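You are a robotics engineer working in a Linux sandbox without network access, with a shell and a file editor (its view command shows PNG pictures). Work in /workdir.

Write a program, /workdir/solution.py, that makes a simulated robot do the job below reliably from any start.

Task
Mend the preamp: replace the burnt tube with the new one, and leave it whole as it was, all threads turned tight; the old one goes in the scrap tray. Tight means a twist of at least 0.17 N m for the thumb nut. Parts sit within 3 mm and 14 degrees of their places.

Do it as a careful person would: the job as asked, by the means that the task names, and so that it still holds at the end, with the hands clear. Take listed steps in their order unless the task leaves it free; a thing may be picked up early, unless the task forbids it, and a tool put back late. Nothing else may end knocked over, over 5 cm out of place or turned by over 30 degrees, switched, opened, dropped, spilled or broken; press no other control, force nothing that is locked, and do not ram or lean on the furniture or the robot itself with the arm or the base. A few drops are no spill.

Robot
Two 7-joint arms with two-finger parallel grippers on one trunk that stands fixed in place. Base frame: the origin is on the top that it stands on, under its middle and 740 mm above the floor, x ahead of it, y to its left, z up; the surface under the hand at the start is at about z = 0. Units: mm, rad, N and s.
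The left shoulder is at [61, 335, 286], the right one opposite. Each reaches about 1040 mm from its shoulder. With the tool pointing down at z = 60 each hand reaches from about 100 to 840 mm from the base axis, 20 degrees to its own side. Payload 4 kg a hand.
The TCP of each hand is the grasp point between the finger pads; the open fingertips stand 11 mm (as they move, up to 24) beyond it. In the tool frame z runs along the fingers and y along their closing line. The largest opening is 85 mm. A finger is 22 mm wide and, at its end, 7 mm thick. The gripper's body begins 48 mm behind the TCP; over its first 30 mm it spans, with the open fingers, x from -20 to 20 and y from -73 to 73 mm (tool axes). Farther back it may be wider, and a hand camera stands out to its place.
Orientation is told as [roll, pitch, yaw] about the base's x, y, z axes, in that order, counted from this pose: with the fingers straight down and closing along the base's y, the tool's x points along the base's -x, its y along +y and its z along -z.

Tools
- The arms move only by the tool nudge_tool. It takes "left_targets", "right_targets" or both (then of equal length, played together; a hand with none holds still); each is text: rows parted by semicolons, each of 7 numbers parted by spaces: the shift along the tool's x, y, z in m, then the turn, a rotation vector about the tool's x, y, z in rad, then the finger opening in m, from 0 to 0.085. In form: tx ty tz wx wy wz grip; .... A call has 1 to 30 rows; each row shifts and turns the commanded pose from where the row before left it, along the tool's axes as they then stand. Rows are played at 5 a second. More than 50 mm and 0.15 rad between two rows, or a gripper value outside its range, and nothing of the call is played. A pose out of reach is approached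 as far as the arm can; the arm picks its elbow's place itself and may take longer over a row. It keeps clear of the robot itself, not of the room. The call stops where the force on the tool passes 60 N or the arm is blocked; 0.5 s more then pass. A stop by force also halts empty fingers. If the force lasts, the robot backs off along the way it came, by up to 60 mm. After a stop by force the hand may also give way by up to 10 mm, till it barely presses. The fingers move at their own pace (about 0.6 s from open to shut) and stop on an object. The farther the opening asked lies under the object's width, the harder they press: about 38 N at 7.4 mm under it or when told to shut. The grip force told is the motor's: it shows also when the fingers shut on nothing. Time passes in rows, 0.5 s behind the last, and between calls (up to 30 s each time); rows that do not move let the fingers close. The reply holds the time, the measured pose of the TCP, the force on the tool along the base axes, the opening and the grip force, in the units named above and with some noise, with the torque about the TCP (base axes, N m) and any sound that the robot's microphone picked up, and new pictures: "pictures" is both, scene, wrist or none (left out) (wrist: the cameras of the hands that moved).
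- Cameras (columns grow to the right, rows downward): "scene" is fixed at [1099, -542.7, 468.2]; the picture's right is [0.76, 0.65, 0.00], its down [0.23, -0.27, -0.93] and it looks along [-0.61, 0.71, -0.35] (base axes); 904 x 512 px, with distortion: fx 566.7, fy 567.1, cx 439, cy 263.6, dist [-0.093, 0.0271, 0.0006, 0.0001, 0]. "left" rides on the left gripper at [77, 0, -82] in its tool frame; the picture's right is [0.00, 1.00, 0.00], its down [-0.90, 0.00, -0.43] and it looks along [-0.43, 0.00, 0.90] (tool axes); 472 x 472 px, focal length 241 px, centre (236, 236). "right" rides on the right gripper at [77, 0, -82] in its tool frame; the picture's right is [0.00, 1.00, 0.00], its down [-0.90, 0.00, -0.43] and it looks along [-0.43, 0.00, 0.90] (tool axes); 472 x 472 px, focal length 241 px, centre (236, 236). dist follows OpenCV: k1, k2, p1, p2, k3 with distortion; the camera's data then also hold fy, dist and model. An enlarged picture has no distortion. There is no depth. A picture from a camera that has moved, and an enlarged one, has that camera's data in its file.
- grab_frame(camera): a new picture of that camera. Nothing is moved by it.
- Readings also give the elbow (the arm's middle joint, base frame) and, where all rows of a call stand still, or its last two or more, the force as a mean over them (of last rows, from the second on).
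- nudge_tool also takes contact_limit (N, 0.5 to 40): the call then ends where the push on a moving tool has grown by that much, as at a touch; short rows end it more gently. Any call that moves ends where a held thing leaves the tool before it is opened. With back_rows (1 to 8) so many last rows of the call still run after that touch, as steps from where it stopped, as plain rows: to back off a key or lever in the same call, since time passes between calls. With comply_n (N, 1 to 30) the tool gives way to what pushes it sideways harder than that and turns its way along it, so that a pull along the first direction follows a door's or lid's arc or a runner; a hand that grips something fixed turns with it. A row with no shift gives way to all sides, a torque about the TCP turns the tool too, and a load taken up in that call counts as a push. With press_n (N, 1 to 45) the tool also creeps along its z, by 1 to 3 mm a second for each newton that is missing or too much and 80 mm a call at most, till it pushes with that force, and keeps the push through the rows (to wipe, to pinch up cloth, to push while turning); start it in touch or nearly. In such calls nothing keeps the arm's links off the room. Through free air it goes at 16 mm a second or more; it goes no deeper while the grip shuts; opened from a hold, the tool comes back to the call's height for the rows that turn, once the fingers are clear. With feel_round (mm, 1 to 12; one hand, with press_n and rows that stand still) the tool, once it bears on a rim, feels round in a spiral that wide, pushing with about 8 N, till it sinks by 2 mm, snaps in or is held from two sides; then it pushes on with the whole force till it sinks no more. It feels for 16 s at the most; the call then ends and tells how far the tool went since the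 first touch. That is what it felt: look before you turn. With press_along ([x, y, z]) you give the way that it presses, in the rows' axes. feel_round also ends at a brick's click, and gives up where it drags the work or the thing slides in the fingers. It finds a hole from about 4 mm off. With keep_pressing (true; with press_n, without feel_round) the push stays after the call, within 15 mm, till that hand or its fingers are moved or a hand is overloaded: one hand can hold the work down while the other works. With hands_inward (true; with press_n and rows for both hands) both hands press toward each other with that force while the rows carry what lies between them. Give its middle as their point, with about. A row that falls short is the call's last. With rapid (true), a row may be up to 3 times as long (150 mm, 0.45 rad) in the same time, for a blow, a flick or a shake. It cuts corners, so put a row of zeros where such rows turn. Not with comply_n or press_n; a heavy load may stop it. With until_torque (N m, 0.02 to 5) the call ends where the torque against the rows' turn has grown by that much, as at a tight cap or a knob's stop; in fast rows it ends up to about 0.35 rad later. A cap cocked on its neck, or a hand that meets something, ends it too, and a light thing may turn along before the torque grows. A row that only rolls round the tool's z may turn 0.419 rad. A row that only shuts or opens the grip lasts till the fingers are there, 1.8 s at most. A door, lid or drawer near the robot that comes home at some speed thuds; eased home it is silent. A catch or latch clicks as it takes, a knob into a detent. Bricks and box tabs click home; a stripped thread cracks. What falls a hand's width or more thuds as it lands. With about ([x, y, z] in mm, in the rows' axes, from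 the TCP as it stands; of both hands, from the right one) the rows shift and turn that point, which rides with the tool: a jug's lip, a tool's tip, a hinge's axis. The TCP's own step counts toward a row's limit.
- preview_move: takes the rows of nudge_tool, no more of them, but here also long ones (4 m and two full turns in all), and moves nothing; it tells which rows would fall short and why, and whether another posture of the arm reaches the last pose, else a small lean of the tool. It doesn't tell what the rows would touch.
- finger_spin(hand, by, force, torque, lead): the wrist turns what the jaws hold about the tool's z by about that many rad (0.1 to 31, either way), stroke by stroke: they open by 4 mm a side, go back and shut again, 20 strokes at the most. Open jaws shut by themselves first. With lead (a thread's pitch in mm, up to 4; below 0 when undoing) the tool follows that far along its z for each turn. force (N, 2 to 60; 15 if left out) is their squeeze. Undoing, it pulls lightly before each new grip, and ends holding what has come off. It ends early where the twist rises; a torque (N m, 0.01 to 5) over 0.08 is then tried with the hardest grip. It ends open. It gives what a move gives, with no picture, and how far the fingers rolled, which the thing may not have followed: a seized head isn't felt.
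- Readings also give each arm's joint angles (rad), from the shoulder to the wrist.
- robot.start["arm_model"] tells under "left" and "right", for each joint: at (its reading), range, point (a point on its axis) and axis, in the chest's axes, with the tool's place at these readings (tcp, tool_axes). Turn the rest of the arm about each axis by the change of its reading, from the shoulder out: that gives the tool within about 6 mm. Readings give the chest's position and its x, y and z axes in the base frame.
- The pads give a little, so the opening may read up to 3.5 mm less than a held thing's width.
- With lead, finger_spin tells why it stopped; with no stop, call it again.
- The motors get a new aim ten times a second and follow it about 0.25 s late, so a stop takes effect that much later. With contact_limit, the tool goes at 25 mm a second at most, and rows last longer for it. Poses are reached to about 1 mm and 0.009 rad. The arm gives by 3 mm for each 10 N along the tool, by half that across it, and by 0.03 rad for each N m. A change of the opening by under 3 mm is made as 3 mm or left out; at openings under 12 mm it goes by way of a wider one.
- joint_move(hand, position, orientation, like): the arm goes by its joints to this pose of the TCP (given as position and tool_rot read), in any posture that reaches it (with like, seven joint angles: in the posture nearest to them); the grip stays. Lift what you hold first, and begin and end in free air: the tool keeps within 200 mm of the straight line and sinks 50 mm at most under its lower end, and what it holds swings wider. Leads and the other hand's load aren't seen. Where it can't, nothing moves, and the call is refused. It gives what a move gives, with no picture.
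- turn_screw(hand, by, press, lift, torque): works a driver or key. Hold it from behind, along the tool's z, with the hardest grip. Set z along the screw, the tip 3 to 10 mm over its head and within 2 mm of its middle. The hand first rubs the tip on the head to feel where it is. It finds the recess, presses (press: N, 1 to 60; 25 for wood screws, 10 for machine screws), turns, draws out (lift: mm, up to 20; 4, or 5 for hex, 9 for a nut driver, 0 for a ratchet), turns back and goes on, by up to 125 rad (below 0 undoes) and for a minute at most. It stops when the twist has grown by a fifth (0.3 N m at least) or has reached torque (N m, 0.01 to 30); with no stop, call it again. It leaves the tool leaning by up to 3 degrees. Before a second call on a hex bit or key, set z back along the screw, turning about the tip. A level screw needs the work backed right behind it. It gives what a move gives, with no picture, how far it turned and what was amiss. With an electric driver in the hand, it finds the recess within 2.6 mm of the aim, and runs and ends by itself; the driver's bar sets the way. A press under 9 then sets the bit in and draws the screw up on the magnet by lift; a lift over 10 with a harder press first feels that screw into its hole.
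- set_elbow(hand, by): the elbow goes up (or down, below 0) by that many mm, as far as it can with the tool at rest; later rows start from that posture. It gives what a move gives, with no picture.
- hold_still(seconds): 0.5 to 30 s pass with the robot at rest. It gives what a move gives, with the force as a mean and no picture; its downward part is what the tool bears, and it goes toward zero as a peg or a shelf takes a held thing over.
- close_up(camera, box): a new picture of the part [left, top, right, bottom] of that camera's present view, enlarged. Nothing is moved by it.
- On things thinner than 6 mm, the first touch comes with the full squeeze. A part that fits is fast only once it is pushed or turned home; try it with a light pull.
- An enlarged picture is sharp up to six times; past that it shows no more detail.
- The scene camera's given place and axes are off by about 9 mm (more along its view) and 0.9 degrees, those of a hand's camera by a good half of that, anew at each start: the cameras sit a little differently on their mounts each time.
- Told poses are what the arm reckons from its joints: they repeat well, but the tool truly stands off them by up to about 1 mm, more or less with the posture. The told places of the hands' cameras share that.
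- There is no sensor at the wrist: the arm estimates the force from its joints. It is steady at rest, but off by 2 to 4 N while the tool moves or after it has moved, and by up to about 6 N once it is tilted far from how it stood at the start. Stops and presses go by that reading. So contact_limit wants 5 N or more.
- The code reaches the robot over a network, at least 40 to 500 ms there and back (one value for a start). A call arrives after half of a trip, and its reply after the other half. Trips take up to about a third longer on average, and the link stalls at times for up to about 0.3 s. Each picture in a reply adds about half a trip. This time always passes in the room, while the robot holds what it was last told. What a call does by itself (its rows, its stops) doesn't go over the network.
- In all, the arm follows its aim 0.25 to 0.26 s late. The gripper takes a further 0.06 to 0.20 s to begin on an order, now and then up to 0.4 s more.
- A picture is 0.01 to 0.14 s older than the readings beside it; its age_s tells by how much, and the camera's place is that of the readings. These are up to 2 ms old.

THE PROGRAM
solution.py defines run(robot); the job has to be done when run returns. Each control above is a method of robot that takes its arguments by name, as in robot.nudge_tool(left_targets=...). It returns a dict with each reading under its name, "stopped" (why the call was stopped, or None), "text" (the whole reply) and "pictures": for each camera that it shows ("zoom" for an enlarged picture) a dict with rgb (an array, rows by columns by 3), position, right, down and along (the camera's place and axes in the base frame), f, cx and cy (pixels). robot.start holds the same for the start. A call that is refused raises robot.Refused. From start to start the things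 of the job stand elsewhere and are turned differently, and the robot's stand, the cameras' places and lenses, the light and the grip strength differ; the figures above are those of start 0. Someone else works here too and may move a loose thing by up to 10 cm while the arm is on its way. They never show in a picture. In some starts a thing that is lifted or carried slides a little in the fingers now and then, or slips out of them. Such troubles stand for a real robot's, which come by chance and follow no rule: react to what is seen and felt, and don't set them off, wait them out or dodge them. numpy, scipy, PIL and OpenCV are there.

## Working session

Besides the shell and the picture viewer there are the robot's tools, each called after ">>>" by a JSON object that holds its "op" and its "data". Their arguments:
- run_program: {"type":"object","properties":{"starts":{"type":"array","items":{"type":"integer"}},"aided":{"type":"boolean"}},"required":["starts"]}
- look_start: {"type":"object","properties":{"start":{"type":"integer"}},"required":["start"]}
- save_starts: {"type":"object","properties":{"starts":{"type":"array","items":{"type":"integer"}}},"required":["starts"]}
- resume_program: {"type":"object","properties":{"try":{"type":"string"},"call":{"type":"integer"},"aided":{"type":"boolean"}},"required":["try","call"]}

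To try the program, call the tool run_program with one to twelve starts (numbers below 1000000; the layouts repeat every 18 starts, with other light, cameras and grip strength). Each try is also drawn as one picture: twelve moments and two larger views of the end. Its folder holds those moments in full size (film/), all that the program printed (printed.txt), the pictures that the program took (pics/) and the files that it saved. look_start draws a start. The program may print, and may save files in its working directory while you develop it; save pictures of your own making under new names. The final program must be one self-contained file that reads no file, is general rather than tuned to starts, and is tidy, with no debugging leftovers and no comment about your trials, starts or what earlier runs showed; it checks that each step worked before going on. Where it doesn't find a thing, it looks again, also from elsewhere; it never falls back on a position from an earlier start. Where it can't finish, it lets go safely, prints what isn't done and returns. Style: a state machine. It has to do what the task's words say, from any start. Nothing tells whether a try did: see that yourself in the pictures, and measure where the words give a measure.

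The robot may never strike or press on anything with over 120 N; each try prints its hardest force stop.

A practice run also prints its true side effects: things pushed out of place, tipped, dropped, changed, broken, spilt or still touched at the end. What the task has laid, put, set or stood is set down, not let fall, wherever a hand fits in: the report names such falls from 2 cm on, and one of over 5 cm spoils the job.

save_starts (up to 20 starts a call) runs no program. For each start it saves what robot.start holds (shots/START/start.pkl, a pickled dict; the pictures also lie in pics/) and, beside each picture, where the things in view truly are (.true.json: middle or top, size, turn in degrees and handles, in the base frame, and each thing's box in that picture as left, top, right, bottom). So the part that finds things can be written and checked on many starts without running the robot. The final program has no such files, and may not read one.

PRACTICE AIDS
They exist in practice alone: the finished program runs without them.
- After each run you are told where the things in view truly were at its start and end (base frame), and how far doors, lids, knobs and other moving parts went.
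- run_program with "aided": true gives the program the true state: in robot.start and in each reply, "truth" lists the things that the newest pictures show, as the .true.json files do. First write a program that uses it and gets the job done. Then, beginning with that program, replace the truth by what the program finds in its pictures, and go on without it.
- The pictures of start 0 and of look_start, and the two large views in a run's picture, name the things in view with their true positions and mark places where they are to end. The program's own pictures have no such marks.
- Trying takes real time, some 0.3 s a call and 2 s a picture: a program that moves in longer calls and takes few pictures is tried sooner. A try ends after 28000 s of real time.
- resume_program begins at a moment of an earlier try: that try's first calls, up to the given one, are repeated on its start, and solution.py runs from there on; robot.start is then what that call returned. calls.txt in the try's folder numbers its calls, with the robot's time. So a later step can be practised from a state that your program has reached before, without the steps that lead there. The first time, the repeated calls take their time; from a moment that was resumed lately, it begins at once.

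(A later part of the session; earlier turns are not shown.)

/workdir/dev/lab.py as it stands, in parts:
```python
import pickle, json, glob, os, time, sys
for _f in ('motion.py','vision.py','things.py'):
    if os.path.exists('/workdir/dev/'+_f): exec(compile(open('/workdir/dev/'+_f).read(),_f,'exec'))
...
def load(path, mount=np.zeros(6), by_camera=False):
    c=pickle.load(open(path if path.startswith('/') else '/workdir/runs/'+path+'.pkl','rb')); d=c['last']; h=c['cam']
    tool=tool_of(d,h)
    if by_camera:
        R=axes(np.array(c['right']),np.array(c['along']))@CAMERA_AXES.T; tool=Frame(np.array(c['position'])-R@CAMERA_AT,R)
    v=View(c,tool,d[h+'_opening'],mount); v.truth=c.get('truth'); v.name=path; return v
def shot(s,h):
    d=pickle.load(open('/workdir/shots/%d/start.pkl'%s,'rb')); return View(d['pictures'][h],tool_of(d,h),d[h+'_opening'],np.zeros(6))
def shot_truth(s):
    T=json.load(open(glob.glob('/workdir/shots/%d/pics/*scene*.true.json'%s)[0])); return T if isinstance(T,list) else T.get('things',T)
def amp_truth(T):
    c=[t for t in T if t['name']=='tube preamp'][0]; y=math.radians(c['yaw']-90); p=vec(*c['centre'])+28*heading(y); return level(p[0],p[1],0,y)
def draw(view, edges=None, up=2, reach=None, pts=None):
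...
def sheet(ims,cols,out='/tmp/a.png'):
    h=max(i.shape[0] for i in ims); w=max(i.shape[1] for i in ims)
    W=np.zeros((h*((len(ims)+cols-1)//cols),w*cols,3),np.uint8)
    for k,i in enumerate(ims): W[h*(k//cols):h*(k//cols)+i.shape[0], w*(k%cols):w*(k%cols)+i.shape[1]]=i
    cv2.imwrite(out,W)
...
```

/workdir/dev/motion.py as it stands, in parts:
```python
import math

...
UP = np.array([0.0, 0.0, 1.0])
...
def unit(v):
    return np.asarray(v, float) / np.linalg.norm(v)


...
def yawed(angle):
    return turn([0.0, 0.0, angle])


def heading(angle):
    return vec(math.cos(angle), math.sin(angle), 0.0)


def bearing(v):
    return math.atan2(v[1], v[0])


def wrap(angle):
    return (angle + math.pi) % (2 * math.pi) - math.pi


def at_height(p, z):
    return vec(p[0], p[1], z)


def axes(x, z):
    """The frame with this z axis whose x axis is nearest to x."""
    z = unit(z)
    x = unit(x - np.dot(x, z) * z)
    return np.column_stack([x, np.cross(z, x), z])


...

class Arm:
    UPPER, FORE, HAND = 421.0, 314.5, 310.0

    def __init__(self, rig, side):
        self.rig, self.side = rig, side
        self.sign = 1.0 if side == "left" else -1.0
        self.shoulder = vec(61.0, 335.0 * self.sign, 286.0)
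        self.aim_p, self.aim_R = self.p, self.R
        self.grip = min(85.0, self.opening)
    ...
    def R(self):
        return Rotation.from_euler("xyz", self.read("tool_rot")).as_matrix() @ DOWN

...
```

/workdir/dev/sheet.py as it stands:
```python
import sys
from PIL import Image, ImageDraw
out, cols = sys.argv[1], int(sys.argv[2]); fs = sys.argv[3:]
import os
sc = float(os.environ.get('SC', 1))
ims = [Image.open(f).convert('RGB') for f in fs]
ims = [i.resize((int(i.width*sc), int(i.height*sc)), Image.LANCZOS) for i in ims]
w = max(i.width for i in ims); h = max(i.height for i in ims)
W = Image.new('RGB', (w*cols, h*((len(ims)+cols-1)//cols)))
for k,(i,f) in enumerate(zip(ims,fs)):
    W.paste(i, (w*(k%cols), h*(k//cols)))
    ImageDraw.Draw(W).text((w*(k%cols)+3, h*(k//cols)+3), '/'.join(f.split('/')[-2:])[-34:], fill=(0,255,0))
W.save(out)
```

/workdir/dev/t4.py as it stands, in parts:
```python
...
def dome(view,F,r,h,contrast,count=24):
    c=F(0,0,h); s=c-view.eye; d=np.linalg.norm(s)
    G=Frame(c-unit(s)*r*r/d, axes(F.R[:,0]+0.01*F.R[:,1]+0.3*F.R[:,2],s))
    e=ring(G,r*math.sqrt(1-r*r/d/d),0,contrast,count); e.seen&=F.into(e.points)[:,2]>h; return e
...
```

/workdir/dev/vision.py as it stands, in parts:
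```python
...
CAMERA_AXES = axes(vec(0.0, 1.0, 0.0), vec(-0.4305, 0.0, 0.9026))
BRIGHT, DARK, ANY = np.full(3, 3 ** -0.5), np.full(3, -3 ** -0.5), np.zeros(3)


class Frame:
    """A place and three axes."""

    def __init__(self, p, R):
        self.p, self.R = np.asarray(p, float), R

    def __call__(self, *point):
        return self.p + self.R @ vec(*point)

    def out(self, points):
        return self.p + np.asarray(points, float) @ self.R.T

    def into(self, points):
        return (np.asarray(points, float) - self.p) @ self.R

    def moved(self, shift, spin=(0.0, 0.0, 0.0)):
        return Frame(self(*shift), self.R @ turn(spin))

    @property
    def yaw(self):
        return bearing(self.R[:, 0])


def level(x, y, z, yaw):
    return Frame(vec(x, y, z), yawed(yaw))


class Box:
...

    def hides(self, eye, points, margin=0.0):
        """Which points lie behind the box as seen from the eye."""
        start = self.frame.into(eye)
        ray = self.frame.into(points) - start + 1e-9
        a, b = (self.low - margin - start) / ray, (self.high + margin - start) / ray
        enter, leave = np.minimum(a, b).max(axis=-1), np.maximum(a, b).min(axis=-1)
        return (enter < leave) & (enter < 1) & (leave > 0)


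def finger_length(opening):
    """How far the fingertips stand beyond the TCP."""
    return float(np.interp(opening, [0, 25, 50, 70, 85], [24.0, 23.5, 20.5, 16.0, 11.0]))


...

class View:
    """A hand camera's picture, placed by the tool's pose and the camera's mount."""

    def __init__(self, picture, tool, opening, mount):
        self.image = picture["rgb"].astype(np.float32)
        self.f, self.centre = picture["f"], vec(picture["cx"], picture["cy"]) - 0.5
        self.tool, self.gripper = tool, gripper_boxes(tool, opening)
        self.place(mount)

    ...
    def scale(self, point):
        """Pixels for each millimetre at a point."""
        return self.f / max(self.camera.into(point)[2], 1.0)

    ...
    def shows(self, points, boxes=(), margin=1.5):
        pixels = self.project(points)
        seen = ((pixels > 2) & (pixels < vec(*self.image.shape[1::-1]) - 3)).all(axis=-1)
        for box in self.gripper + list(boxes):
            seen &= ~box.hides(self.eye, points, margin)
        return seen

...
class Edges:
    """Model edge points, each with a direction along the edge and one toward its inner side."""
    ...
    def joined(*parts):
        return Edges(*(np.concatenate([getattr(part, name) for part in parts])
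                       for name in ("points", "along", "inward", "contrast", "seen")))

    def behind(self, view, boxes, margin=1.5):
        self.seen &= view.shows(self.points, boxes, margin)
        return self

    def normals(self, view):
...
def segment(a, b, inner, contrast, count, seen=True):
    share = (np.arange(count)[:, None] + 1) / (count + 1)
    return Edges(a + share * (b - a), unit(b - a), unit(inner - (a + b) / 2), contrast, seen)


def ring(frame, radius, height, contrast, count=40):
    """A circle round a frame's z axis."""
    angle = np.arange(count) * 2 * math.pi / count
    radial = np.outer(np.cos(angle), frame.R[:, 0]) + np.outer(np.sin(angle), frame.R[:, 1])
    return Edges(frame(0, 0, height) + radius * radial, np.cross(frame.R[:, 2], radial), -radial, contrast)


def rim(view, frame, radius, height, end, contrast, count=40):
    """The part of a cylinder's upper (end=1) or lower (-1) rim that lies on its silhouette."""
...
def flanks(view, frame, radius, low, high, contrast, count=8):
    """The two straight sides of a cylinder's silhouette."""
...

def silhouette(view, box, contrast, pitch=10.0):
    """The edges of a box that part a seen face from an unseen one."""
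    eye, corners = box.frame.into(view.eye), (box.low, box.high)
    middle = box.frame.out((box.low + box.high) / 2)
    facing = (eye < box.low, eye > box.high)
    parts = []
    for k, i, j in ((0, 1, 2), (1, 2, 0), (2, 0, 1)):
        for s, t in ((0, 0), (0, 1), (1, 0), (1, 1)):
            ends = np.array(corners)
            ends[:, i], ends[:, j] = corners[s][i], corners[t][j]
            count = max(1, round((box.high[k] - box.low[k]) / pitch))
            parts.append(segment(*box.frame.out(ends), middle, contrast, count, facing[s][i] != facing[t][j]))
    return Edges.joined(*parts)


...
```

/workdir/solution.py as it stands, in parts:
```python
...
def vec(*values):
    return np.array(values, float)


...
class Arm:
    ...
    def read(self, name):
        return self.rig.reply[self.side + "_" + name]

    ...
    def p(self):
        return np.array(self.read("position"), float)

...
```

```bash
cd /workdir/dev; cat e12.py | cut -c1-200 | head -40; echo -----; cat e14.py | cut -c1-200 | head -30; cd ../runs; SC=0.66 python3 ../dev/sheet.py /tmp/a.png 5 006_start0/stud.png 006_start0/right_lift.png 006_start0/nut_down.png 007_start0/cage_held0.png 007_start0/cage_held1.png 007_start0/tubes.png 007_start0/tubes_z.png 007_start0/tubes_top.png 007_start0/old_seated.png 007_start0/old_out.png
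```

```text
def run(robot):
    g=Rig(robot); L,R=g.left,g.right
    a=R; b=-math.pi/2; A=0.45; xy=(555,-84)
    go(L,[400,330,400],hand_down(-2.5)); go(a,[*xy,230],hand_down(b),34); go(a,[*xy,110]); go(a,[*xy,93],step=10)
    def st(): 
        t=g.robot.grab_frame(camera='right')['truth']
        return [x['yaw'] for x in t if x['name']=='thumb nut'][0],[x['centre'][:2]+[x['yaw']] for x in t if x['name']=='tube preamp']
    def stroke(s,z,grip):
        a.play(a.rest(1,32)+a.line(vec(*xy,z),hand_down(b+s*A),arc=0.41,direct=True)+a.rest(1)+a.rest(1,grip)+a.rest(1))
        m0=a.read('moment')[2]; h=g.reply.get('heard',''); z0=a.p[2]
        a.play(a.line(vec(*xy,z),hand_down(b-s*A),arc=0.15,direct=True))
        return '%.0f(%.2f %.2f %.1f%s)'%(st()[0],m0,a.read('moment')[2],z0,h+g.reply.get('heard',''))
    print('first',[stroke(1,93,15) for i in range(2)])
    for z,grip in [(93,15),(95,15),(91.5,15),(90,15),(93,0),(90,0),(93,22)]:
        print(z,grip,'undo',*[stroke(-1,z,grip) for i in range(2)],'do',*[stroke(1,z,grip) for i in range(4)],st()[1],a.read('grip_force'))
        g.zoom('scene','s_%d'%z,[*xy,80],25)
-----
def run(robot):
    g=Rig(robot); L,R=g.left,g.right
    a=R; b=-math.pi/2; xy=(556,-89)
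    a.play(a.rest(1,32)+a.line(vec(*xy,95),hand_down(b))+a.rest(2)); a.resync()
    for z,name in ((93.5,'tight'),(115,'free')):
      for da in (0.012,0.025,0.05):
        for rep in range(3):
            a.play(a.line(vec(*xy,z),hand_down(b+0.3),grip=32)+a.line(vec(*xy,z),hand_down(b+0.2-0.1*rep))+a.rest(1)+a.rest(1,0 if name=='tight' else 25)+a.rest(2))
            m=[a.read('moment')[2]]
            for i in range(4):
                a.play([a.row(a.aim_p,a.aim_R@yawed(da),a.grip)]); m.append(a.read('moment')[2])
            print(name,da,np.array(m)-m[0],m[0])
            a.play(a.rest(1,32))
```

View /tmp/a.png

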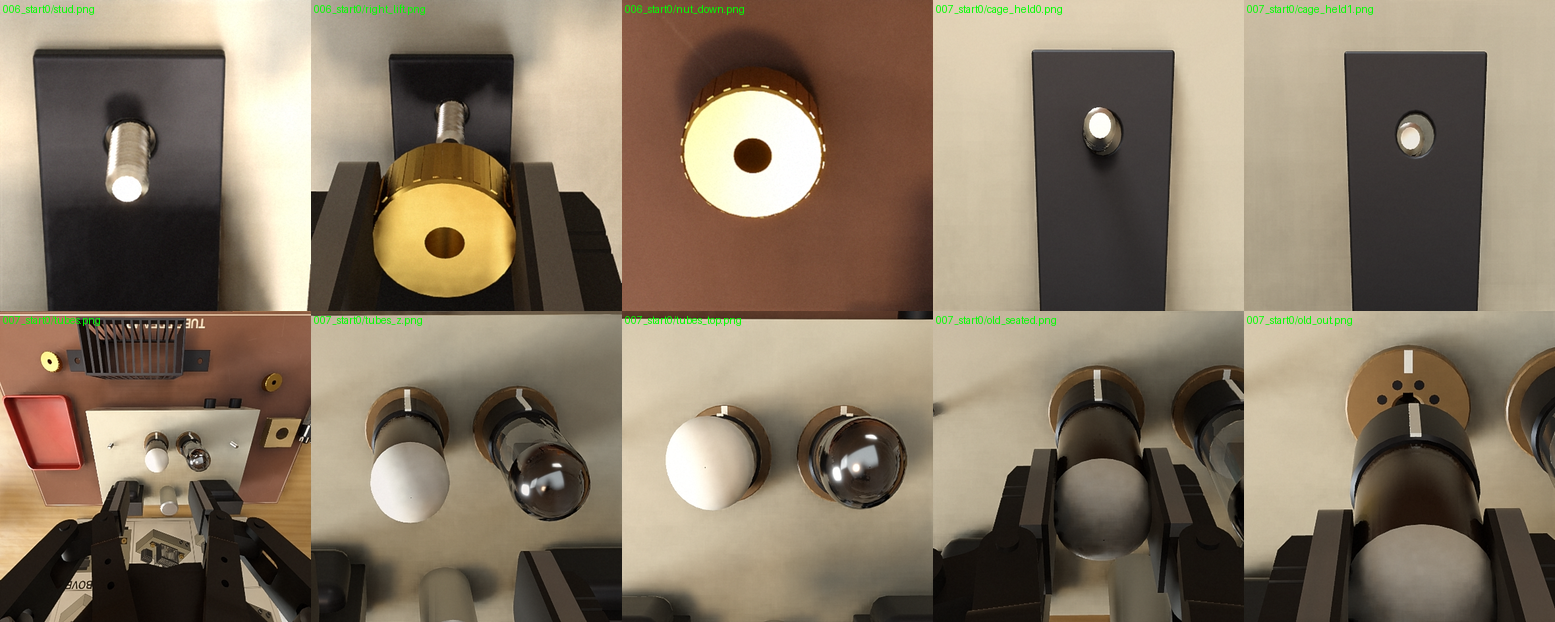

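```bash
cd /workdir/dev; cat e4.py | cut -c1-200 | head -32; grep -n "stopped" ../runs/01[0-6]_start0/printed.txt | head -3; grep -ho "stopped[^\"]\{0,160\}" ../runs/0*/printed.txt | sort | uniq -c | sort -rn | head -5; grep -h "contact\|force\|block" ../runs/01[056]_start0/printed.txt | cut -c1-220 | head -6
```

```text
def run(robot):
    d = Dev(robot); h='right'
    t0=time.time()
    d.move(h,[555,-184,260],down(-1.5)); print(brief(d,h))
    def raw(rows,tag,**k):
        d.call('nudge_tool',right_targets='; '.join(rows),**k); print(tag,brief(d,h)[:48], d.last[h+'_tool_rot'],'%.1f'%(time.time()-t0))
    raw(['0 0 0 0 0 0 0.085']*2,'still')
    raw(['0 0 0 0 0 0 0.085']*2,'still')
    raw(['0 0 -0.00004 0 0 0 0.085']*30,'+1.2 tiny')
    raw(['0 0 -0.00004 0 0 0 0.085']*30,'+1.2 tiny')
    raw(['0 0 -0.00008 0 0 0 0.085']*30,'+2.4 tiny')
    raw(['0 0 -0.00014 0 0 0 0.085']*30,'+4.2 tiny')
    raw(['0 0 -0.00014 0 0 0.02 0.085']*30,'+4.2 tiny roll')
    raw(['0 0 -0.001 0 0 -0.4 0.085']*2,'+2 roll .4')
    for i in range(5): raw(['0.0002 0 0 0 0 0 0.085'],'x.2')
    for i in range(5): raw(['0 0.0005 0 0 0 0 0.085'],'y.5')
    for i in range(3):
        raw(['0 0 0.02 0 0 0 0.085'],'dn'); raw(['0 0 -0.02 0 0 0 0.085'],'up')
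    raw(['0 0 0 0 0 0.4 0.034']*3,'roll')
    raw(['0 0 0 0 0 0 0.034']*3,'still')
../runs/010_start0/printed.txt:1:(0, 0, array([555.1, -83.9])) t305 p[554.8 -83.9  98.7] b-1.569 F[-3.5 -0.2  2.6] Mz0.13 o24.4 g34 stopped in row 11 (right hand): the force on the tool changed by as much as was asked; the 
../runs/010_start0/printed.txt:3:(1, 0, array([556.3, -84.1])) t313 p[555.4 -83.8 105.1] b-1.571 F[-3.2 -0.7  1.6] Mz0.12 o24.4 g34 stopped in row 6 (right hand): the force on the tool changed by as much as was asked; the  
../runs/010_start0/printed.txt:5:(-1, 0, array([553.7, -84.1])) t323 p[554.3 -84.   99. ] b-1.571 F[-2.6 -1.   1.2] Mz0.01 o24.4 g34 stopped in row 10 (right hand): the force on the tool changed by as much as was asked; the 
      4 stopped in row 6 (right hand): the force on the tool changed by as much as was asked; the  
      3 stopped in row 5 (right hand): the force on the tool changed by as much as was asked; the  
      2 stopped in row 8 (right hand): the force on the tool changed by as much as was asked; the  
      2 stopped in row 11 (right hand): the force on the tool changed by as much as was asked; the 
      1 stopped: the twist at the wrist rose to the torque asked for 88.0
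(0, 0, array([555.1, -83.9])) t305 p[554.8 -83.9  98.7] b-1.569 F[-3.5 -0.2  2.6] Mz0.13 o24.4 g34 stopped in row 11 (right hand): the force on the tool changed by as much as was asked; the 
(1, 0, array([556.3, -84.1])) t313 p[555.4 -83.8 105.1] b-1.571 F[-3.2 -0.7  1.6] Mz0.12 o24.4 g34 stopped in row 6 (right hand): the force on the tool changed by as much as was asked; the  
(-1, 0, array([553.7, -84.1])) t323 p[554.3 -84.   99. ] b-1.571 F[-2.6 -1.   1.2] Mz0.01 o24.4 g34 stopped in row 10 (right hand): the force on the tool changed by as much as was asked; the 
(2, 0, array([556.7, -83.6])) t332 p[557.  -83.5 106.8] b-1.571 F[-3.9  0.6  3.4] Mz-0.06 o24.4 g34 stopped in row 5 (right hand): the force on the tool changed by as much as was asked; the  
(-2, 0, array([553.1, -84.2])) t336 p[553.9 -84.1  98.8] b-1.571 F[-2.   0.8  2.7] Mz-0.06 o24.4 g34 stopped in row 8 (right hand): the force on the tool changed by as much as was asked; the  
(0, 2, array([554.7, -82.1])) t345 p[554.3 -82.8 105.9] b-1.571 F[-1.7 -0.9  2.4] Mz-0.03 o24.4 g34 stopped in row 6 (right hand): the force on the tool changed by as much as was asked; the  
```

```bash
cd /workdir/dev; sed -n '/^def run/,$p' ../runs/006_start0/solution.py | cut -c1-200 | head -36; echo ----; sed -n '/^def run/,$p' ../runs/011_start0/solution.py | cut -c1-200 | head -24
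```

```text
def run(robot):
    g=Rig(robot); L,R=g.left,g.right
    go(L,[400,330,400],hand_down(-2.5)); 
    undo(g,R,(555,-84),-math.pi/2)
    go(R,[640,-150,120]); go(R,[640,-150,50]); go(R,[640,-150,25],step=3,contact_limit=6); say(R,'set')
    R.play(R.rest(2,40)); go(R,[640,-150,120]); g.zoom('right','nut_down',[640,-150,20],30); print(g.truth('thumb nut'))
    go(R,[555,-84,130]); g.zoom('right','stud',[555,-84,70],25)
    go(R,[500,-250,300])
    undo(g,L,(555,104),math.pi/2)
    go(L,[555,104,125]); go(L,[670,190,120]); go(L,[670,190,50]); go(L,[670,190,25],step=3,contact_limit=6); say(L,'set')
    L.play(L.rest(2,40)); go(L,[670,190,120]); print(g.truth('thumb nut'))
    go(L,[600,150,220])
----
def run(robot):
    g=Rig(robot); L,R=g.left,g.right
    a=R; b=-math.pi/2; A=0.6; xy=(554.8,-84); z=93.5
    def yaw(): return g.truth('thumb nut')[0][1]
    last=yaw(); stuck=0
    for k in range(14):
        a.play(a.rest(1,32)+a.line(vec(*xy,z),hand_down(b+A),arc=0.41,direct=True)+a.rest(1)+a.rest(1,15)+a.rest(2))
        z-=0.15
        out='%d m0 %.2f g%.0f:'%(k,a.read('moment')[2],a.read('grip_force'))
        n=1 if k<3 else 6
        for i in range(1,n+1):
            r=a.play(a.line(vec(*xy,z),hand_down(b+A-2*A*i/n),arc=0.1 if n>1 else 0.41,direct=True)+a.rest(2))
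            y=yaw(); out+=' | %.2f %.0f %s'%(a.read('moment')[2],y,g.reply.get('heard',''))
            if abs(wrap(math.radians(y-last)))<0.1: stuck+=1
            last=y
            if r: out+=r
        print(out,g.truth('thumb nut')[0][0], a.opening)
        if stuck>8: break
```

```bash
cd /workdir/dev; sed -n '/^def stroke/,/^def run/p;/^def undo/,/^def run/p' ../runs/006_start0/solution.py | cut -c1-200 | uniq | head -30; sed -n 5,22p ../runs/006_start0/calls.txt | tr '\n' ';'; python3 - <<'E'
exec(open('/workdir/dev/lab.py').read())
for s in range(18):
    T=shot_truth(s); F=amp_truth(T); t=[t for t in T if t['name']=='tube' and t['tilt']>45]
    tr=[t for t in T if t['name']=='scrap tray']
    c=vec(*t[0]['centre'])
    print(s,F.p[:2],round(math.degrees(F.yaw)),'tube uv',F.into(c),'dist %.0f'%np.hypot(*(c[:2]-[61,-335])),t[0]['tilt'],'tray',F.into(tr[0].get('top',tr[0].get('centre')))[:2],tr[0]['yaw'])
E
```

```text
def undo(g,a,xy,b,A=0.6):
    z=93.0
    go(a,[*xy,230],hand_down(b),34); say(a,'above'); print(a.read('joint angles'), a.posture(a.p,a.R))
    go(a,[*xy,110]); go(a,[*xy,z],step=10,contact_limit=8)
    for k in range(14):
        rows=[]
        for j in range(3):
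            rows+=a.rest(1,32)+a.line(vec(*xy,z),hand_down(b-A),arc=0.41,direct=True)+a.rest(1)+a.rest(1,15)
            rows+=a.line(vec(*xy,z),hand_down(b+A),arc=0.41,direct=True)+a.rest(1)
            z+=0.19
        a.play(rows); z0=a.p[2]
        if k%4==0: say(a,k); print(g.truth('thumb nut'))
        if k>=8:
            go(a,a.aim_p+3*UP,still=2); print(k,'rise',a.p[2]-z0)
            if a.p[2]-z0>1.8: break
            go(a,a.aim_p-3*UP)
    go(a,a.aim_p,hand_down(b)); g.zoom(a.side,a.side+'_off',[*xy,80],30)
    go(a,a.aim_p+20*UP,step=4,contact_limit=8); say(a,'lift')
    g.zoom(a.side,a.side+'_lift',[*xy,85],35); g.zoom('scene',a.side+'_slift',[*xy,85],35)
def run(robot):
5 13.2 s nudge_tool;6 22.9 s nudge_tool;7 22.9 s grab_frame;8 33.7 s nudge_tool;9 44.2 s nudge_tool;10 54.6 s nudge_tool;11 65.1 s nudge_tool;12 65.2 s grab_frame;13 75.8 s nudge_tool;14 86.0 s nudge_tool;15 96.6 s nudge_tool;16 107.3 s nudge_tool;17 107.4 s grab_frame;18 108.6 s nudge_tool;19 109.4 s nudge_tool;20 119.3 s nudge_tool;21 120.5 s nudge_tool;22 121.3 s nudge_tool;0 [555.  10.] 0 tube uv [  29. -250.   24.] dist 532 92 tray [  5. 215.] 90.0
1 [555.  60.] 0 tube uv [  44. -293.   19.] dist 548 83 tray [  5. 215.] 90.0
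2 [555.  10.] 0 tube uv [ -33. -179.   24.] dist 490 92 tray [  5. 215.] 90.0
3 [555.  10.] 0 tube uv [ -92. -223.   24.] dist 420 92 tray [  5. 215.] 90.0
4 [555. -40.] 0 tube uv [ -48. -306.   15.] dist 446 92 tray [  5. 215.] 90.0
5 [455.8  45.8] 45 tube uv [  52.61 -336.58   15.  ] dist 694 92 tray [  5.94 214.96] 135.0
6 [555.  60.] 0 tube uv [  80. -182.   24.] dist 612 93 tray [  5. 215.] 90.0
7 [555. 110.] 0 tube uv [   7. -403.   15.] dist 503 92 tray [  5. 215.] 90.0
8 [505.  60.] 0 tube uv [ -63. -259.   22.] dist 405 89 tray [  5. 215.] 90.0
9 [505.  10.] 0 tube uv [ -71. -204.   24.] dist 399 92 tray [  5. 215.] 90.0
10 [455.8  45.8] 45 tube uv [  37.05 -284.26   19.  ] dist 655 100 tray [  5.94 214.96] 135.0
11 [455.8  45.8] 45 tube uv [ -25.88 -290.62   15.  ] dist 603 92 tray [  5.94 214.96] 135.0
12 [505.  60.] 0 tube uv [ -51. -162.   24.] dist 457 92 tray [  5. 215.] 90.0
13 [505.  60.] 0 tube uv [ -91. -217.   24.] dist 395 92 tray [  5. 215.] 90.0
14 [555.  10.] 0 tube uv [ -51. -224.   24.] dist 459 92 tray [  5. 215.] 90.0
15 [505.  10.] 0 tube uv [  49. -286.   19.] dist 497 82 tray [  5. 215.] 90.0
16 [555.  10.] 0 tube uv [ -82. -235.   24.] dist 426 92 tray [ -3. 192.] -87.0
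17 [455.8  45.8] 45 tube uv [  16.55 -309.01   15.  ] dist 649 92 tray [  5.94 214.96] 135.0
```

```bash
cd /workdir/dev; python3 - <<'E'
s=open('vision.py').read()
# frames move to motion.py
a=s.index('class Frame:'); b=s.index('def finger_length')
geo=s[a:b]; s=s[:a]+s[b:]
a=s.index('def finger_length'); b=s.index('class View:')
grip=s[a:b]; s=s[:a]+s[b:]
s=s.replace('''    def behind(self, view, boxes, margin=1.5):
        self.seen &= view.shows(self.points, boxes, margin)
        return self
''','''    def behind(self, view, boxes):
        """Drops the points that these boxes hide."""
        sight = view.eye - self.points
        lifted = self.points + 3.0 * sight / np.linalg.norm(sight, axis=1, keepdims=True)
        for box in boxes:
            self.seen &= ~box.hides(view.eye, lifted, 0.7)
        return self
''')
s=s.replace('''BRIGHT, DARK, ANY = np.full(3, 3 ** -0.5), np.full(3, -3 ** -0.5), np.zeros(3)
''','''BRIGHT, DARK, ANY = unit([1, 1, 1]), unit([-1, -1, -1]), np.zeros(3)
RED, GREY, YELLOW = unit([0.7, -0.7, -0.1]), unit([-0.9, -0.3, 0.3]), unit([0.7, 0.7, -0.15])
''')
s=s.replace('''def silhouette(view''','''def dome(view, frame, radius, height, contrast, count=24):
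    """The silhouette of a half ball on a frame's z axis."""
    sight = frame(0, 0, height) - view.eye
    share = radius ** 2 / (sight @ sight)
    facing = Frame(frame(0, 0, height) - share * sight, axes(frame.R @ vec(0.1, 0.2, 1.0), sight))
    edges = ring(facing, radius * math.sqrt(max(1 - share, 0.01)), 0.0, contrast, count)
    edges.seen &= frame.into(edges.points)[:, 2] > height
    return edges


def rectangle(frame, low, high, height, contrast, pitch=10.0, inset=0.0):
    """A level outline; inset leaves out rounded corners."""
    corners = [frame(x, y, height) for x, y in (low, (high[0], low[1]), high, (low[0], high[1]))]
    parts = []
    for a, b in zip(corners, corners[1:] + corners[:1]):
        cut = inset * unit(b - a)
        count = max(1, round(np.linalg.norm(b - a) / pitch + 0.01))
        parts.append(segment(a + cut, b - cut, np.mean(corners, axis=0), contrast, count))
    return Edges.joined(*parts)


def silhouette(view''')
s=s.replace("count = max(1, round((box.high[k] - box.low[k]) / pitch))","count = max(1, round((box.high[k] - box.low[k]) / pitch + 0.01))")
s+='''

def search(views, plan, middle, radius, pitch, yaws, boxes=(), count=3):
    """Level frames near a place at which a plan outline best matches the pictures, best first."""
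    points, inward, contrast = (a[plan.seen] for a in (plan.points, plan.inward, plan.contrast))
    inward = inward[:, :2] / np.linalg.norm(inward[:, :2], axis=1, keepdims=True)
    inner, margin = math.ceil(radius / pitch), math.ceil(np.hypot(*points.T[:2]).max() / pitch) + 1
    span = np.arange(-inner - margin, inner + margin + 1) * pitch
    grid = np.stack(np.meshgrid(middle[0] + span, middle[1] + span, [0.0], indexing="ij"), axis=-1)[:, :, 0]
    levels, slopes = np.round(points[:, 2] / pitch) * pitch, {}
    for z in set(levels):
        total, number = 0.0, 0
        for view in views:
            colours = view.colours(grid + z * UP, max(0.6, 0.5 * pitch * view.scale(at_height(middle, z))))
            plane = cv2.GaussianBlur(np.log(colours + 15), (0, 0), 0.7)
            seen = view.shows(grid + z * UP, boxes) & (view.camera.into(grid + z * UP)[..., 2] > 20)
            seen = cv2.erode(seen.astype(np.uint8), np.ones((3, 3)))[..., None]
            total, number = total + seen * np.array(np.gradient(plane, axis=(0, 1))), number + seen
        slopes[z] = (total / np.maximum(number, 1) / 0.1).astype(np.float32)
    maps = {key: slopes[key[0]] @ np.float32(key[1]) for key in set(zip(levels, map(tuple, contrast)))}
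    size, scores = 2 * inner + 1, []
    for yaw in yaws:
        spin, score = yawed(yaw)[:2, :2], 0.0
        cells = np.round(points[:, :2] @ spin.T / pitch).astype(int) + margin
        for (i, j), (a, b), z, colour in zip(cells, np.float32(inward @ spin.T), levels, contrast):
            along_x, along_y = maps[z, tuple(colour)][:, i:i + size, j:j + size]
            score = score + np.tanh(a * along_x + b * along_y)
        scores.append(score / len(points))
    scores, found = np.array(scores), []
    for _ in range(count):
        k, i, j = np.unravel_index(scores.argmax(), scores.shape)
        found.append((level(*grid[i + margin, j + margin], yaws[k]), float(scores[k, i, j])))
        scores[:, max(i - margin // 2, 0):i + margin // 2 + 1, max(j - margin // 2, 0):j + margin // 2 + 1] = -1
    return found
'''
open('vision.py','w').write(s)
geo=geo.replace('''    def moved(self''','''    def __matmul__(self, other):
        return Frame(self.out(other.p), self.R @ other.R)

    def inverse(self):
        return Frame(-self.p @ self.R, self.R.T)

    def lifted(self, height):
        return Frame(self.p + height * UP, self.R)

    def moved(self''')
geo=geo.replace('''    def hides(self''','''    def points(self, pitch):
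        """A lattice of points over the box."""
        spans = [np.linspace(a, b, 2 + int((b - a) / pitch)) for a, b in zip(self.low, self.high)]
        return self.frame.out(np.stack(np.meshgrid(*spans), axis=-1).reshape(-1, 3))

    def hides(self''')
m=open('motion.py').read()
a=m.index('class Arm:')
open('motion_old.py','w').write(m)
open('geometry.py','w').write(m[:a]+geo+grip.rstrip()+'\n')
E
cat > things.py <<'E'


# ---------------------------------------------------------------- the things of the job

BOARD_TOP, DECK, BLOCK_TOP, TRAY_FLOOR = 9.0, 63.0, 25.0, 13.0
STUD_SPAN, STUD_TOP, SOCKET_SPAN, SOCKET_TOP = 94.0, 80.0, 25.0, 66.0
FLANGE, CAGE_HEIGHT, NUT_HEIGHT = 3.0, 86.0, 15.0
BASE_RADIUS, BASE_HEIGHT, GLASS_RADIUS, GLASS_HEIGHT, SPIGOT = 15.3, 20.0, 14.0, 57.5, 12.0
TUBE_HEIGHT = GLASS_HEIGHT + GLASS_RADIUS
OVERHEAD = types.SimpleNamespace(eye=vec(0.0, 0.0, 1e5))


class Thing:
    """Something on the bench: its shape, where it was last seen, and how far the job is with it."""
    size = 50.0
    width = None
    turns = np.radians(np.arange(0, 180, 7.5))

    def __init__(self, name, status=None):
        self.name, self.status, self.frame = name, status, None

    def plan(self, frame):
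        """Its outline from straight above."""
        return self.edges(OVERHEAD, frame)

    def middle(self, frame):
        box = self.boxes(frame)[0]
        return frame.out((box.low + box.high) / 2)


class Preamp(Thing):
    """Its frame lies at table height midway between the studs, with x toward the knobs."""
    size = 170.0
    turns = np.radians(np.arange(0, 360, 6.0))

    def boxes(self, frame):
        return [Box(frame, (-120, -125, BOARD_TOP), (50, 125, DECK)),
                Box(frame, (-116, -112, DECK), (-62, 112, 114)),
                Box(frame, (50, -112, 22), (65, -58, 50))]

    def edges(self, view, frame):
        chassis, *fittings = self.boxes(frame)
        return silhouette(view, chassis, BRIGHT, 7.0).behind(view, fittings)

    def plan(self, frame):
        return Edges.joined(rectangle(frame, (-120, -125), (50, 125), DECK, BRIGHT, 18.0),
                            rectangle(frame, (-108, -105), (-68, -40), 105.0, DARK, 25.0),
                            rectangle(frame, (-108, 40), (-68, 100), 105.0, DARK, 25.0))

    def stud(self, side):
        return self.frame.moved((0, side * STUD_SPAN, STUD_TOP))

    def socket(self, side):
        return self.frame.moved((0, side * SOCKET_SPAN, SOCKET_TOP))


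class Cage(Thing):
    """Its frame lies in the middle of its foot, with y along the flanges."""
    size, width = 120.0, 50.0

    def boxes(self, frame):
        return [Box(frame, (-25, -55, 0), (25, 55, CAGE_HEIGHT)), Box(frame, (-14, -108, 0), (14, 108, FLANGE))]

    def edges(self, view, frame):
        body, flanges = self.boxes(frame)
        return Edges.joined(silhouette(view, body, DARK, 8.0).behind(view, [flanges]),
                            silhouette(view, flanges, DARK, 4.0).behind(view, [body]))

    def plan(self, frame):
        ends = rectangle(frame, (-14, -108), (14, 108), FLANGE, DARK)
        ends.seen &= abs(frame.into(ends.points)[:, 1]) > 70
        return Edges.joined(rectangle(frame, (-25, -55), (25, 55), CAGE_HEIGHT, DARK), ends)


class Nut(Thing):
    """Its frame lies in the middle of its top face."""
    size, width = 24.0, 24.6
    turns = [0.0]

    def __init__(self, name, status, side):
        super().__init__(name, status)
        self.side = side

    def boxes(self, frame):
        return [Box(frame, (-12.5, -12.5, -NUT_HEIGHT), (12.5, 12.5, 0))]

    def edges(self, view, frame):
        return Edges.joined(ring(frame, 12.05, 0.0, ANY), ring(frame, 3.33, 0.0, DARK, 24))

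    def plan(self, frame):
        return Edges.joined(ring(frame, 12.3, 0.0, YELLOW, 20), ring(frame, 3.3, 0.0, DARK, 8))


class Stud(Thing):
    """Its frame lies in the middle of its tip."""
    size = 14.0

    def boxes(self, frame):
        return [Box(frame, (-3, -3, DECK - STUD_TOP), (3, 3, 0))]

    def edges(self, view, frame):
        return Edges.joined(ring(frame, 2.1, 0.0, BRIGHT, 24), flanks(view, frame, 3.0, -12.0, -3.0, BRIGHT))


class Tube(Thing):
    """Its frame lies under its base, with z toward the dome and x toward the key once that is seen."""
    size, width = 55.0, 28.0
    turns = np.radians(np.arange(0, 360, 10.0))

    def boxes(self, frame):
        return [Box(frame, (-14.5, -14.5, 0), (14.5, 14.5, TUBE_HEIGHT)), Box(frame, (-6, -6, -SPIGOT), (6, 6, 0))]

    def edges(self, view, frame):
        collar = ring(frame, BASE_RADIUS, BASE_HEIGHT, DARK, 32)
        sight = collar.points - view.eye
        collar.seen &= (sight * collar.inward).sum(axis=1) > 0.3 * np.linalg.norm(sight, axis=1)
        collar.inward = np.broadcast_to(-frame.R[:, 2], collar.points.shape)
        return Edges.joined(flanks(view, frame, BASE_RADIUS, 0.0, BASE_HEIGHT, DARK), collar,
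                            rim(view, frame, BASE_RADIUS, 0.0, -1, DARK, 32),
                            flanks(view, frame, GLASS_RADIUS, BASE_HEIGHT + 3, GLASS_HEIGHT, ANY, 10),
                            dome(view, frame, GLASS_RADIUS, GLASS_HEIGHT, ANY))

    def plan(self, frame):
        flat = level(*frame.p, bearing(frame.R[:, 2]))
        return Edges.joined(rectangle(flat, (0, -15), (BASE_HEIGHT, 15), 0.0, DARK, 6.0),
                            rectangle(flat, (-2, -13), (TUBE_HEIGHT - 3, 13), 0.0, GREY, 6.0))


class Block(Thing):
    """The wooden holder on the board; its frame lies at the mouth of its hole."""
    size = 40.0
    turns = np.radians(np.arange(0, 90, 7.5))

    def boxes(self, frame):
        return [Box(frame, (-25, -25, BOARD_TOP - BLOCK_TOP), (25, 25, 0))]

    def edges(self, view, frame):
        return Edges.joined(rectangle(frame, (-25, -25), (25, 25), 0.0, BRIGHT, 5.0), ring(frame, 11.0, 0.0, DARK, 24))


class Tray(Thing):
    """Its frame lies in the middle of its floor, with x along its length."""
    size = 85.0

    def boxes(self, frame):
        return [Box(frame, (-65, -50, -4), (65, 50, 0)),
                Box(frame, (-65, -50, 0), (-60, 50, 18)), Box(frame, (60, -50, 0), (65, 50, 18)),
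                Box(frame, (-65, -50, 0), (65, -45, 18)), Box(frame, (-65, 45, 0), (65, 50, 18))]

    def edges(self, view, frame):
        return rectangle(frame, (-64, -49), (64, 49), 18.0, RED, 7.0, 10.0)


def lying(x, y, z, yaw):
    """The frame of a tube that lies with its middle here and its dome toward this bearing."""
    return Frame(vec(x, y, z), axes(UP, heading(yaw))).moved((0, 0, (SPIGOT - TUBE_HEIGHT) / 2))
E
sed -i "s/('motion.py','vision.py','things.py')/('geometry.py','vision.py','things.py')/" lab.py; sed -i 's/^import math$/import math\nimport types/' geometry.py
cat > t6.py <<'E'
exec(open('/workdir/dev/lab.py').read())
P=Preamp('p'); O=level(0,0,0,0)
for s in range(18):
    vs=[shot(s,h) for h in('left','right')]; F=amp_truth(shot_truth(s)); t=time.time()
    c=search(vs,P.plan(O),vec(500,0,0),350,10,P.turns)
    print(s,'%.1fs'%(time.time()-t),*['| %s %4.0f %.2f'%(np.round(F.into(f.p)[:2]),math.degrees(wrap(f.yaw-F.yaw)),sc) for f,sc in c])
M=pickle.load(open('mounts.pkl','rb'))
for s in (0,1,5,12):
    v=load('017_start%d/R_survey'%s,M[s,'R']); F=amp_truth(load('017_start%d/R_top'%s).truth); c=vec(*[t for t in v.truth if t['name']=='tube' and t['tilt']>45][0]['centre'])
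    bx=P.boxes(F)+Cage('c').boxes(F.lifted(63))
    t=time.time(); T=Tube('t'); r=search([v],T.plan(lying(0,0,20,0)),F(0,-220,0),230,4,T.turns,bx)
    print('tube',s,'%.1fs'%(time.time()-t),*['| %s %4.0f %.2f'%(np.round((f.p-c)[:2]),math.degrees(f.yaw),sc) for f,sc in r])
    B=Block('b'); r=search([v],B.plan(O.lifted(25)),F(0,-200,0),200,4,B.turns,bx)
    print('  block',*['| %s %4.0f %.2f'%(np.round(F.into(f.p)[:2]),math.degrees(f.yaw),sc) for f,sc in r])
    v=load('017_start%d/L_far'%s,M[s,'L']);B=Tray('b'); r=search([v],B.plan(O.lifted(13)),F(0,200,0),200,6,B.turns,bx)
    print('  tray',*['| %s %4.0f %.2f'%(np.round(F.into(f.p)[:2]),math.degrees(f.yaw),sc) for f,sc in r])
E
python3 t6.py
```

```text
0 0.1s | [-15.   0.]    6 0.62 | [215.  60.]   12 0.58 | [135. 160.]  174 0.49
1 0.1s | [-5.  0.]    0 0.68 | [155. 150.] -180 0.60 | [165.  50.] -174 0.49
2 0.1s | [5. 0.]    0 0.59 | [105.  40.] -150 0.54 | [-325.  -60.] -180 0.47
3 0.1s | [225.  40.]    0 0.66 | [-5.  0.]    0 0.66 | [115. -20.]  144 0.59
4 0.1s | [235. -50.]    0 0.58 | [-5.  0.]    0 0.57 | [135. -40.]  -96 0.52
5 0.1s | [ 6. -0.]    3 0.68 | [268. 106.]  -87 0.61 | [190. 170.]  177 0.52
6 0.1s | [235. -40.]    0 0.68 | [-5.  0.]    0 0.66 | [235.  60.]   -6 0.59
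7 0.1s | [ -5. -10.]    0 0.66 | [165. -80.] -174 0.61 | [165.  60.]  174 0.57
8 0.1s | [-5. 20.]    0 0.55 | [245.  10.]    0 0.52 | [245. 120.]    0 0.52
9 0.1s | [5. 0.]   -6 0.61 | [245. 210.]    0 0.57 | [245. -50.]    0 0.52
10 0.1s | [-1.  7.]    3 0.68 | [133. -14.]   -3 0.54 | [-277.  -71.] -159 0.51
11 0.1s | [-8. -0.]    3 0.71 | [-171.    7.]  177 0.60 | [140.  -7.]   -3 0.53
12 0.1s | [ -5. -10.]    0 0.73 | [225. 170.]    0 0.61 | [225.  40.]    0 0.58
13 0.1s | [-5.  0.]    0 0.73 | [235. 150.]    0 0.66 | [235.  20.]    0 0.58
14 0.1s | [ -5. -10.]   -6 0.64 | [125. 180.] -174 0.49 | [225. 190.]    6 0.46
15 0.1s | [-5.  0.]    0 0.67 | [165.  80.] -180 0.65 | [165. -60.] -174 0.59
16 0.1s | [-5.  0.]    0 0.69 | [165. -70.] -168 0.65 | [165.  90.]  174 0.56
17 0.1s | [-1.  7.]    3 0.75 | [268.  92.]  -87 0.52 | [ 126. -120.]  -15 0.50
tube 0 0.1s | [ -1. -10.]  -10 0.78 | [-25.  30.]  -90 0.73 | [-37.   6.]  140 0.70
  block | [   4. -200.]    0 1.00 | [   8. -228.]   15 0.56 | [   8. -168.]   75 0.51
  tray | [  6. 212.]    0 0.78 | [-42. 200.]   82 0.34 | [ 54. 218.]    7 0.33
tube 1 0.1s | [0. 1.]  100 0.86 | [  8. -39.]  -80 0.67 | [-20.  45.]  -50 0.63
  block | [   4. -200.]    0 1.00 | [   4. -232.]    0 0.52 | [   8. -168.]   75 0.50
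  tray | [  0. 218.]    0 0.69 | [-96. 200.]   90 0.31 | [ 48. 218.]    7 0.31
tube 5 0.1s | [-4.  1.] -100 0.80 | [-4. 25.]  150 0.59 | [ -4. -31.]  -70 0.54
  block | [   6. -200.]   45 1.00 | [   8. -169.]   22 0.53 | [-243. -172.]   38 0.52
  tray | [  4. 213.]   45 0.87 | [ 68. 217.]   53 0.37 | [-59. 217.]   38 0.32
tube 12 0.1s | [ 7. 14.]  140 0.64 | [  3. -14.] -150 0.61 | [ 55. -58.]  -90 0.57
  block | [   4. -200.]    0 1.00 | [ -28. -204.]   15 0.54 | [  12. -168.]   75 0.49
  tray | [  6. 218.]    0 0.70 | [-96. 200.]   90 0.37 | [-42. 218.]  172 0.32
```

```bash
cd /workdir/dev; for c in 0.3 0.6; do sed -i -E "s/np.maximum\(number, 1\) \/ [0-9.]+\)/np.maximum(number, 1) \/ $c)/" vision.py; python3 t6.py | awk 'NR<=18 && NR%3==1 || NR>18' | grep -v tray; done; cat > t7.py <<'E'
exec(open('/workdir/dev/lab.py').read())
P=Preamp('p'); O=level(0,0,0,0)
ims=[]
for s in (3,):
    vs=[shot(s,h) for h in('left','right')]; F=amp_truth(shot_truth(s))
    ims+=[draw(v,None,1,pts=np.r_[P.plan(F.moved((225,40,0))).points]) for v in vs]
sheet(ims,2)
E
python3 t7.py
```

```text
0 0.1s | [-15.   0.]    0 0.46 | [215.  60.]   12 0.32 | [-185.    0.] -180 0.29
3 0.1s | [-5.  0.]    0 0.51 | [225.  40.]    0 0.47 | [115. -10.] -144 0.40
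6 0.1s | [225.  40.]    0 0.47 | [-5.  0.]    0 0.47 | [165. -90.] -174 0.36
9 0.1s | [-5. 10.]    0 0.41 | [245. 210.]    0 0.35 | [205. -40.]  -90 0.32
12 0.1s | [-5.  0.]    0 0.57 | [225.  40.]    0 0.37 | [ 45. 180.] -174 0.35
15 0.1s | [-5.  0.]    0 0.48 | [235. 150.]    0 0.40 | [145.   0.]   84 0.34
tube 0 0.1s | [-21.  14.]   90 0.47 | [ -1. -10.]  -10 0.45 | [-5. 50.]    0 0.38
  block | [   4. -200.]    0 0.93 | [   8. -260.]    0 0.42 | [   8. -228.]   15 0.39
tube 1 0.1s | [0. 1.]  100 0.61 | [  8. -39.]  -80 0.52 | [-16. -23.]  180 0.42
  block | [   4. -200.]    0 0.92 | [   4. -232.]    0 0.35 | [   8. -168.]   75 0.34
tube 5 0.1s | [-4.  1.] -100 0.51 | [ 4. 37.]   80 0.39 | [-120.   45.]  -60 0.35
  block | [   6. -200.]   45 0.93 | [   8. -169.]   30 0.34 | [   6. -234.]   45 0.34
tube 12 0.1s | [ 75. -38.]    0 0.37 | [ 19. -18.] -100 0.36 | [ 51. -58.] -100 0.34
  block | [   4. -200.]    0 0.91 | [ -28. -204.]   15 0.37 | [   4. -168.]    7 0.35
0 0.1s | [-15.   0.]    6 0.29 | [-135.   40.]  144 0.18 | [215.  60.]   12 0.18
3 0.1s | [-5.  0.]    0 0.33 | [225.  40.]    0 0.28 | [115. -10.] -144 0.25
6 0.1s | [225. -40.]    0 0.29 | [-5.  0.]    0 0.29 | [215.  60.]    6 0.24
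9 0.1s | [-5.  0.]    0 0.27 | [245. 210.]    0 0.20 | [205. -40.]  -90 0.19
12 0.1s | [-5.  0.]    0 0.37 | [ 35. 200.] -180 0.23 | [225.  40.]    0 0.22
15 0.1s | [-5.  0.]    0 0.29 | [235. 150.]    0 0.23 | [155.  10.]   78 0.21
tube 0 0.1s | [-25.  30.]  -90 0.29 | [ -1. -10.]  -10 0.26 | [-37.   6.]  150 0.25
  block | [   4. -200.]    0 0.71 | [   8. -260.]    0 0.28 | [   8. -228.]   15 0.24
tube 1 0.1s | [0. 1.]  100 0.39 | [  8. -39.]  -80 0.34 | [-16. -23.]  180 0.26
  block | [   4. -200.]    0 0.69 | [   4. -232.]    0 0.22 | [ -28. -196.]   75 0.22
tube 5 0.1s | [-4.  1.] -100 0.30 | [ 4. 37.]   80 0.25 | [-120.   45.]  -60 0.21
  block | [   6. -200.]   45 0.68 | [   6. -234.]   45 0.22 | [   8. -169.]   38 0.21
tube 12 0.1s | [ 75. -38.]    0 0.24 | [ 51. -58.] -110 0.22 | [-1. -6.] -130 0.21
  block | [   4. -200.]    0 0.67 | [ -28. -204.]   15 0.23 | [   4. -168.]    7 0.22
```

View /tmp/a.png

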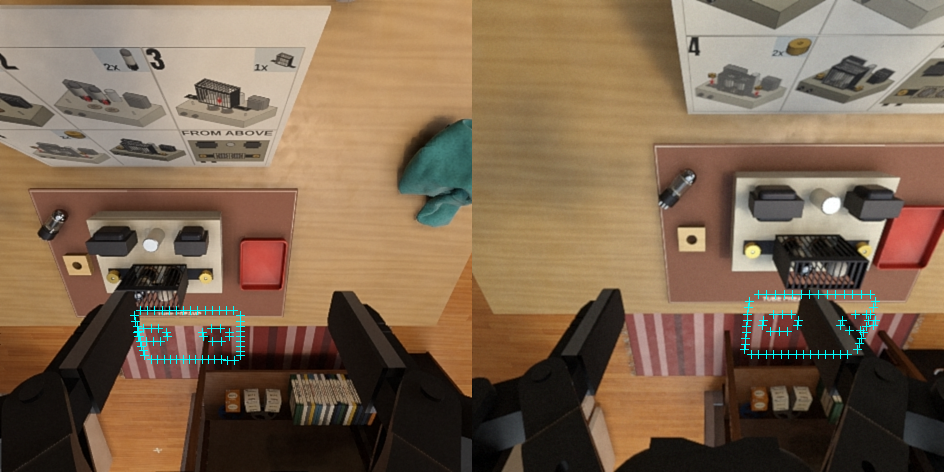

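```bash
cd /workdir/dev; cat > t8.py <<'E'
exec(open('/workdir/dev/lab.py').read())
import collections
R=collections.defaultdict(list)
for s in range(18):
  T=shot_truth(s); F=amp_truth(T); c=vec(*[t for t in T if t['name']=='tube' and t['tilt']>45][0]['centre'])
  for h in('left','right'):
    v=shot(s,h)
    for n,pts in dict(board=[F(-140,-150,9),F(120,-150,9),F(120,200,9),F(-130,200,9)],table=[F(0,-450,0),F(-180,-330,0),F(0,350,0),F(-180,330,0)],deck=[F(-40,-100,63),F(-40,100,63),F(35,100,63),F(35,-100,63)],trafo=[F(-90,-72,113),F(-90,70,113)],tray=[F(5,215,13)],block=[F(-10,-215,25),F(20,-185,25)],tube=[c]).items():
        pts=np.array(pts); ok=v.shows(pts)
        if ok.any(): R[n].append(np.median(v.colours(pts[ok],1.5),axis=0))
for n,c in R.items():
    c=np.array(c); l=np.log(c+15); f=np.c_[l.mean(1),l[:,0]-l[:,2],l[:,0]-2*l[:,1]+l[:,2]]
    print('%-6s'%n,len(c),np.median(c,0).round(),*['%s %s'%(k,np.percentile(f[:,i],[0,10,50,90,100])) for i,k in enumerate('Lwr')])
E
python3 t8.py
```

```text
board  36 [154. 106.  87.] L [4.55 4.68 4.85 4.96 5.02] w [0.41 0.43 0.48 0.58 0.65] r [0.11 0.13 0.16 0.18 0.2 ]
table  36 [196. 162. 117.] L [4.81 4.94 5.13 5.29 5.46] w [0.32 0.38 0.48 0.56 0.69] r [-0.2  -0.17 -0.11 -0.07 -0.07]
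deck   36 [215. 207. 188.] L [4.99 5.24 5.39 5.47 5.57] w [0.02 0.04 0.12 0.2  0.3 ] r [-0.08 -0.07 -0.04 -0.02 -0.01]
trafo  35 [87. 86. 88.] L [4.28 4.41 4.62 4.85 4.87] w [-0.09 -0.06  0.01  0.08  0.2 ] r [-0.01  0.01  0.04  0.06  0.07]
tray   33 [220. 102.  92.] L [4.58 4.82 4.95 5.12 5.21] w [0.55 0.62 0.74 0.9  0.99] r [0.44 0.49 0.59 0.65 0.71]
block  36 [213. 183. 137.] L [4.87 5.1  5.24 5.41 5.5 ] w [0.27 0.32 0.39 0.52 0.61] r [-0.26 -0.17 -0.13 -0.1  -0.08]
tube   32 [98. 92. 88.] L [3.98 4.34 4.67 4.96 5.01] w [-0.07  0.04  0.13  0.36  0.48] r [-0.14 -0.05 -0.01  0.04  0.08]
```

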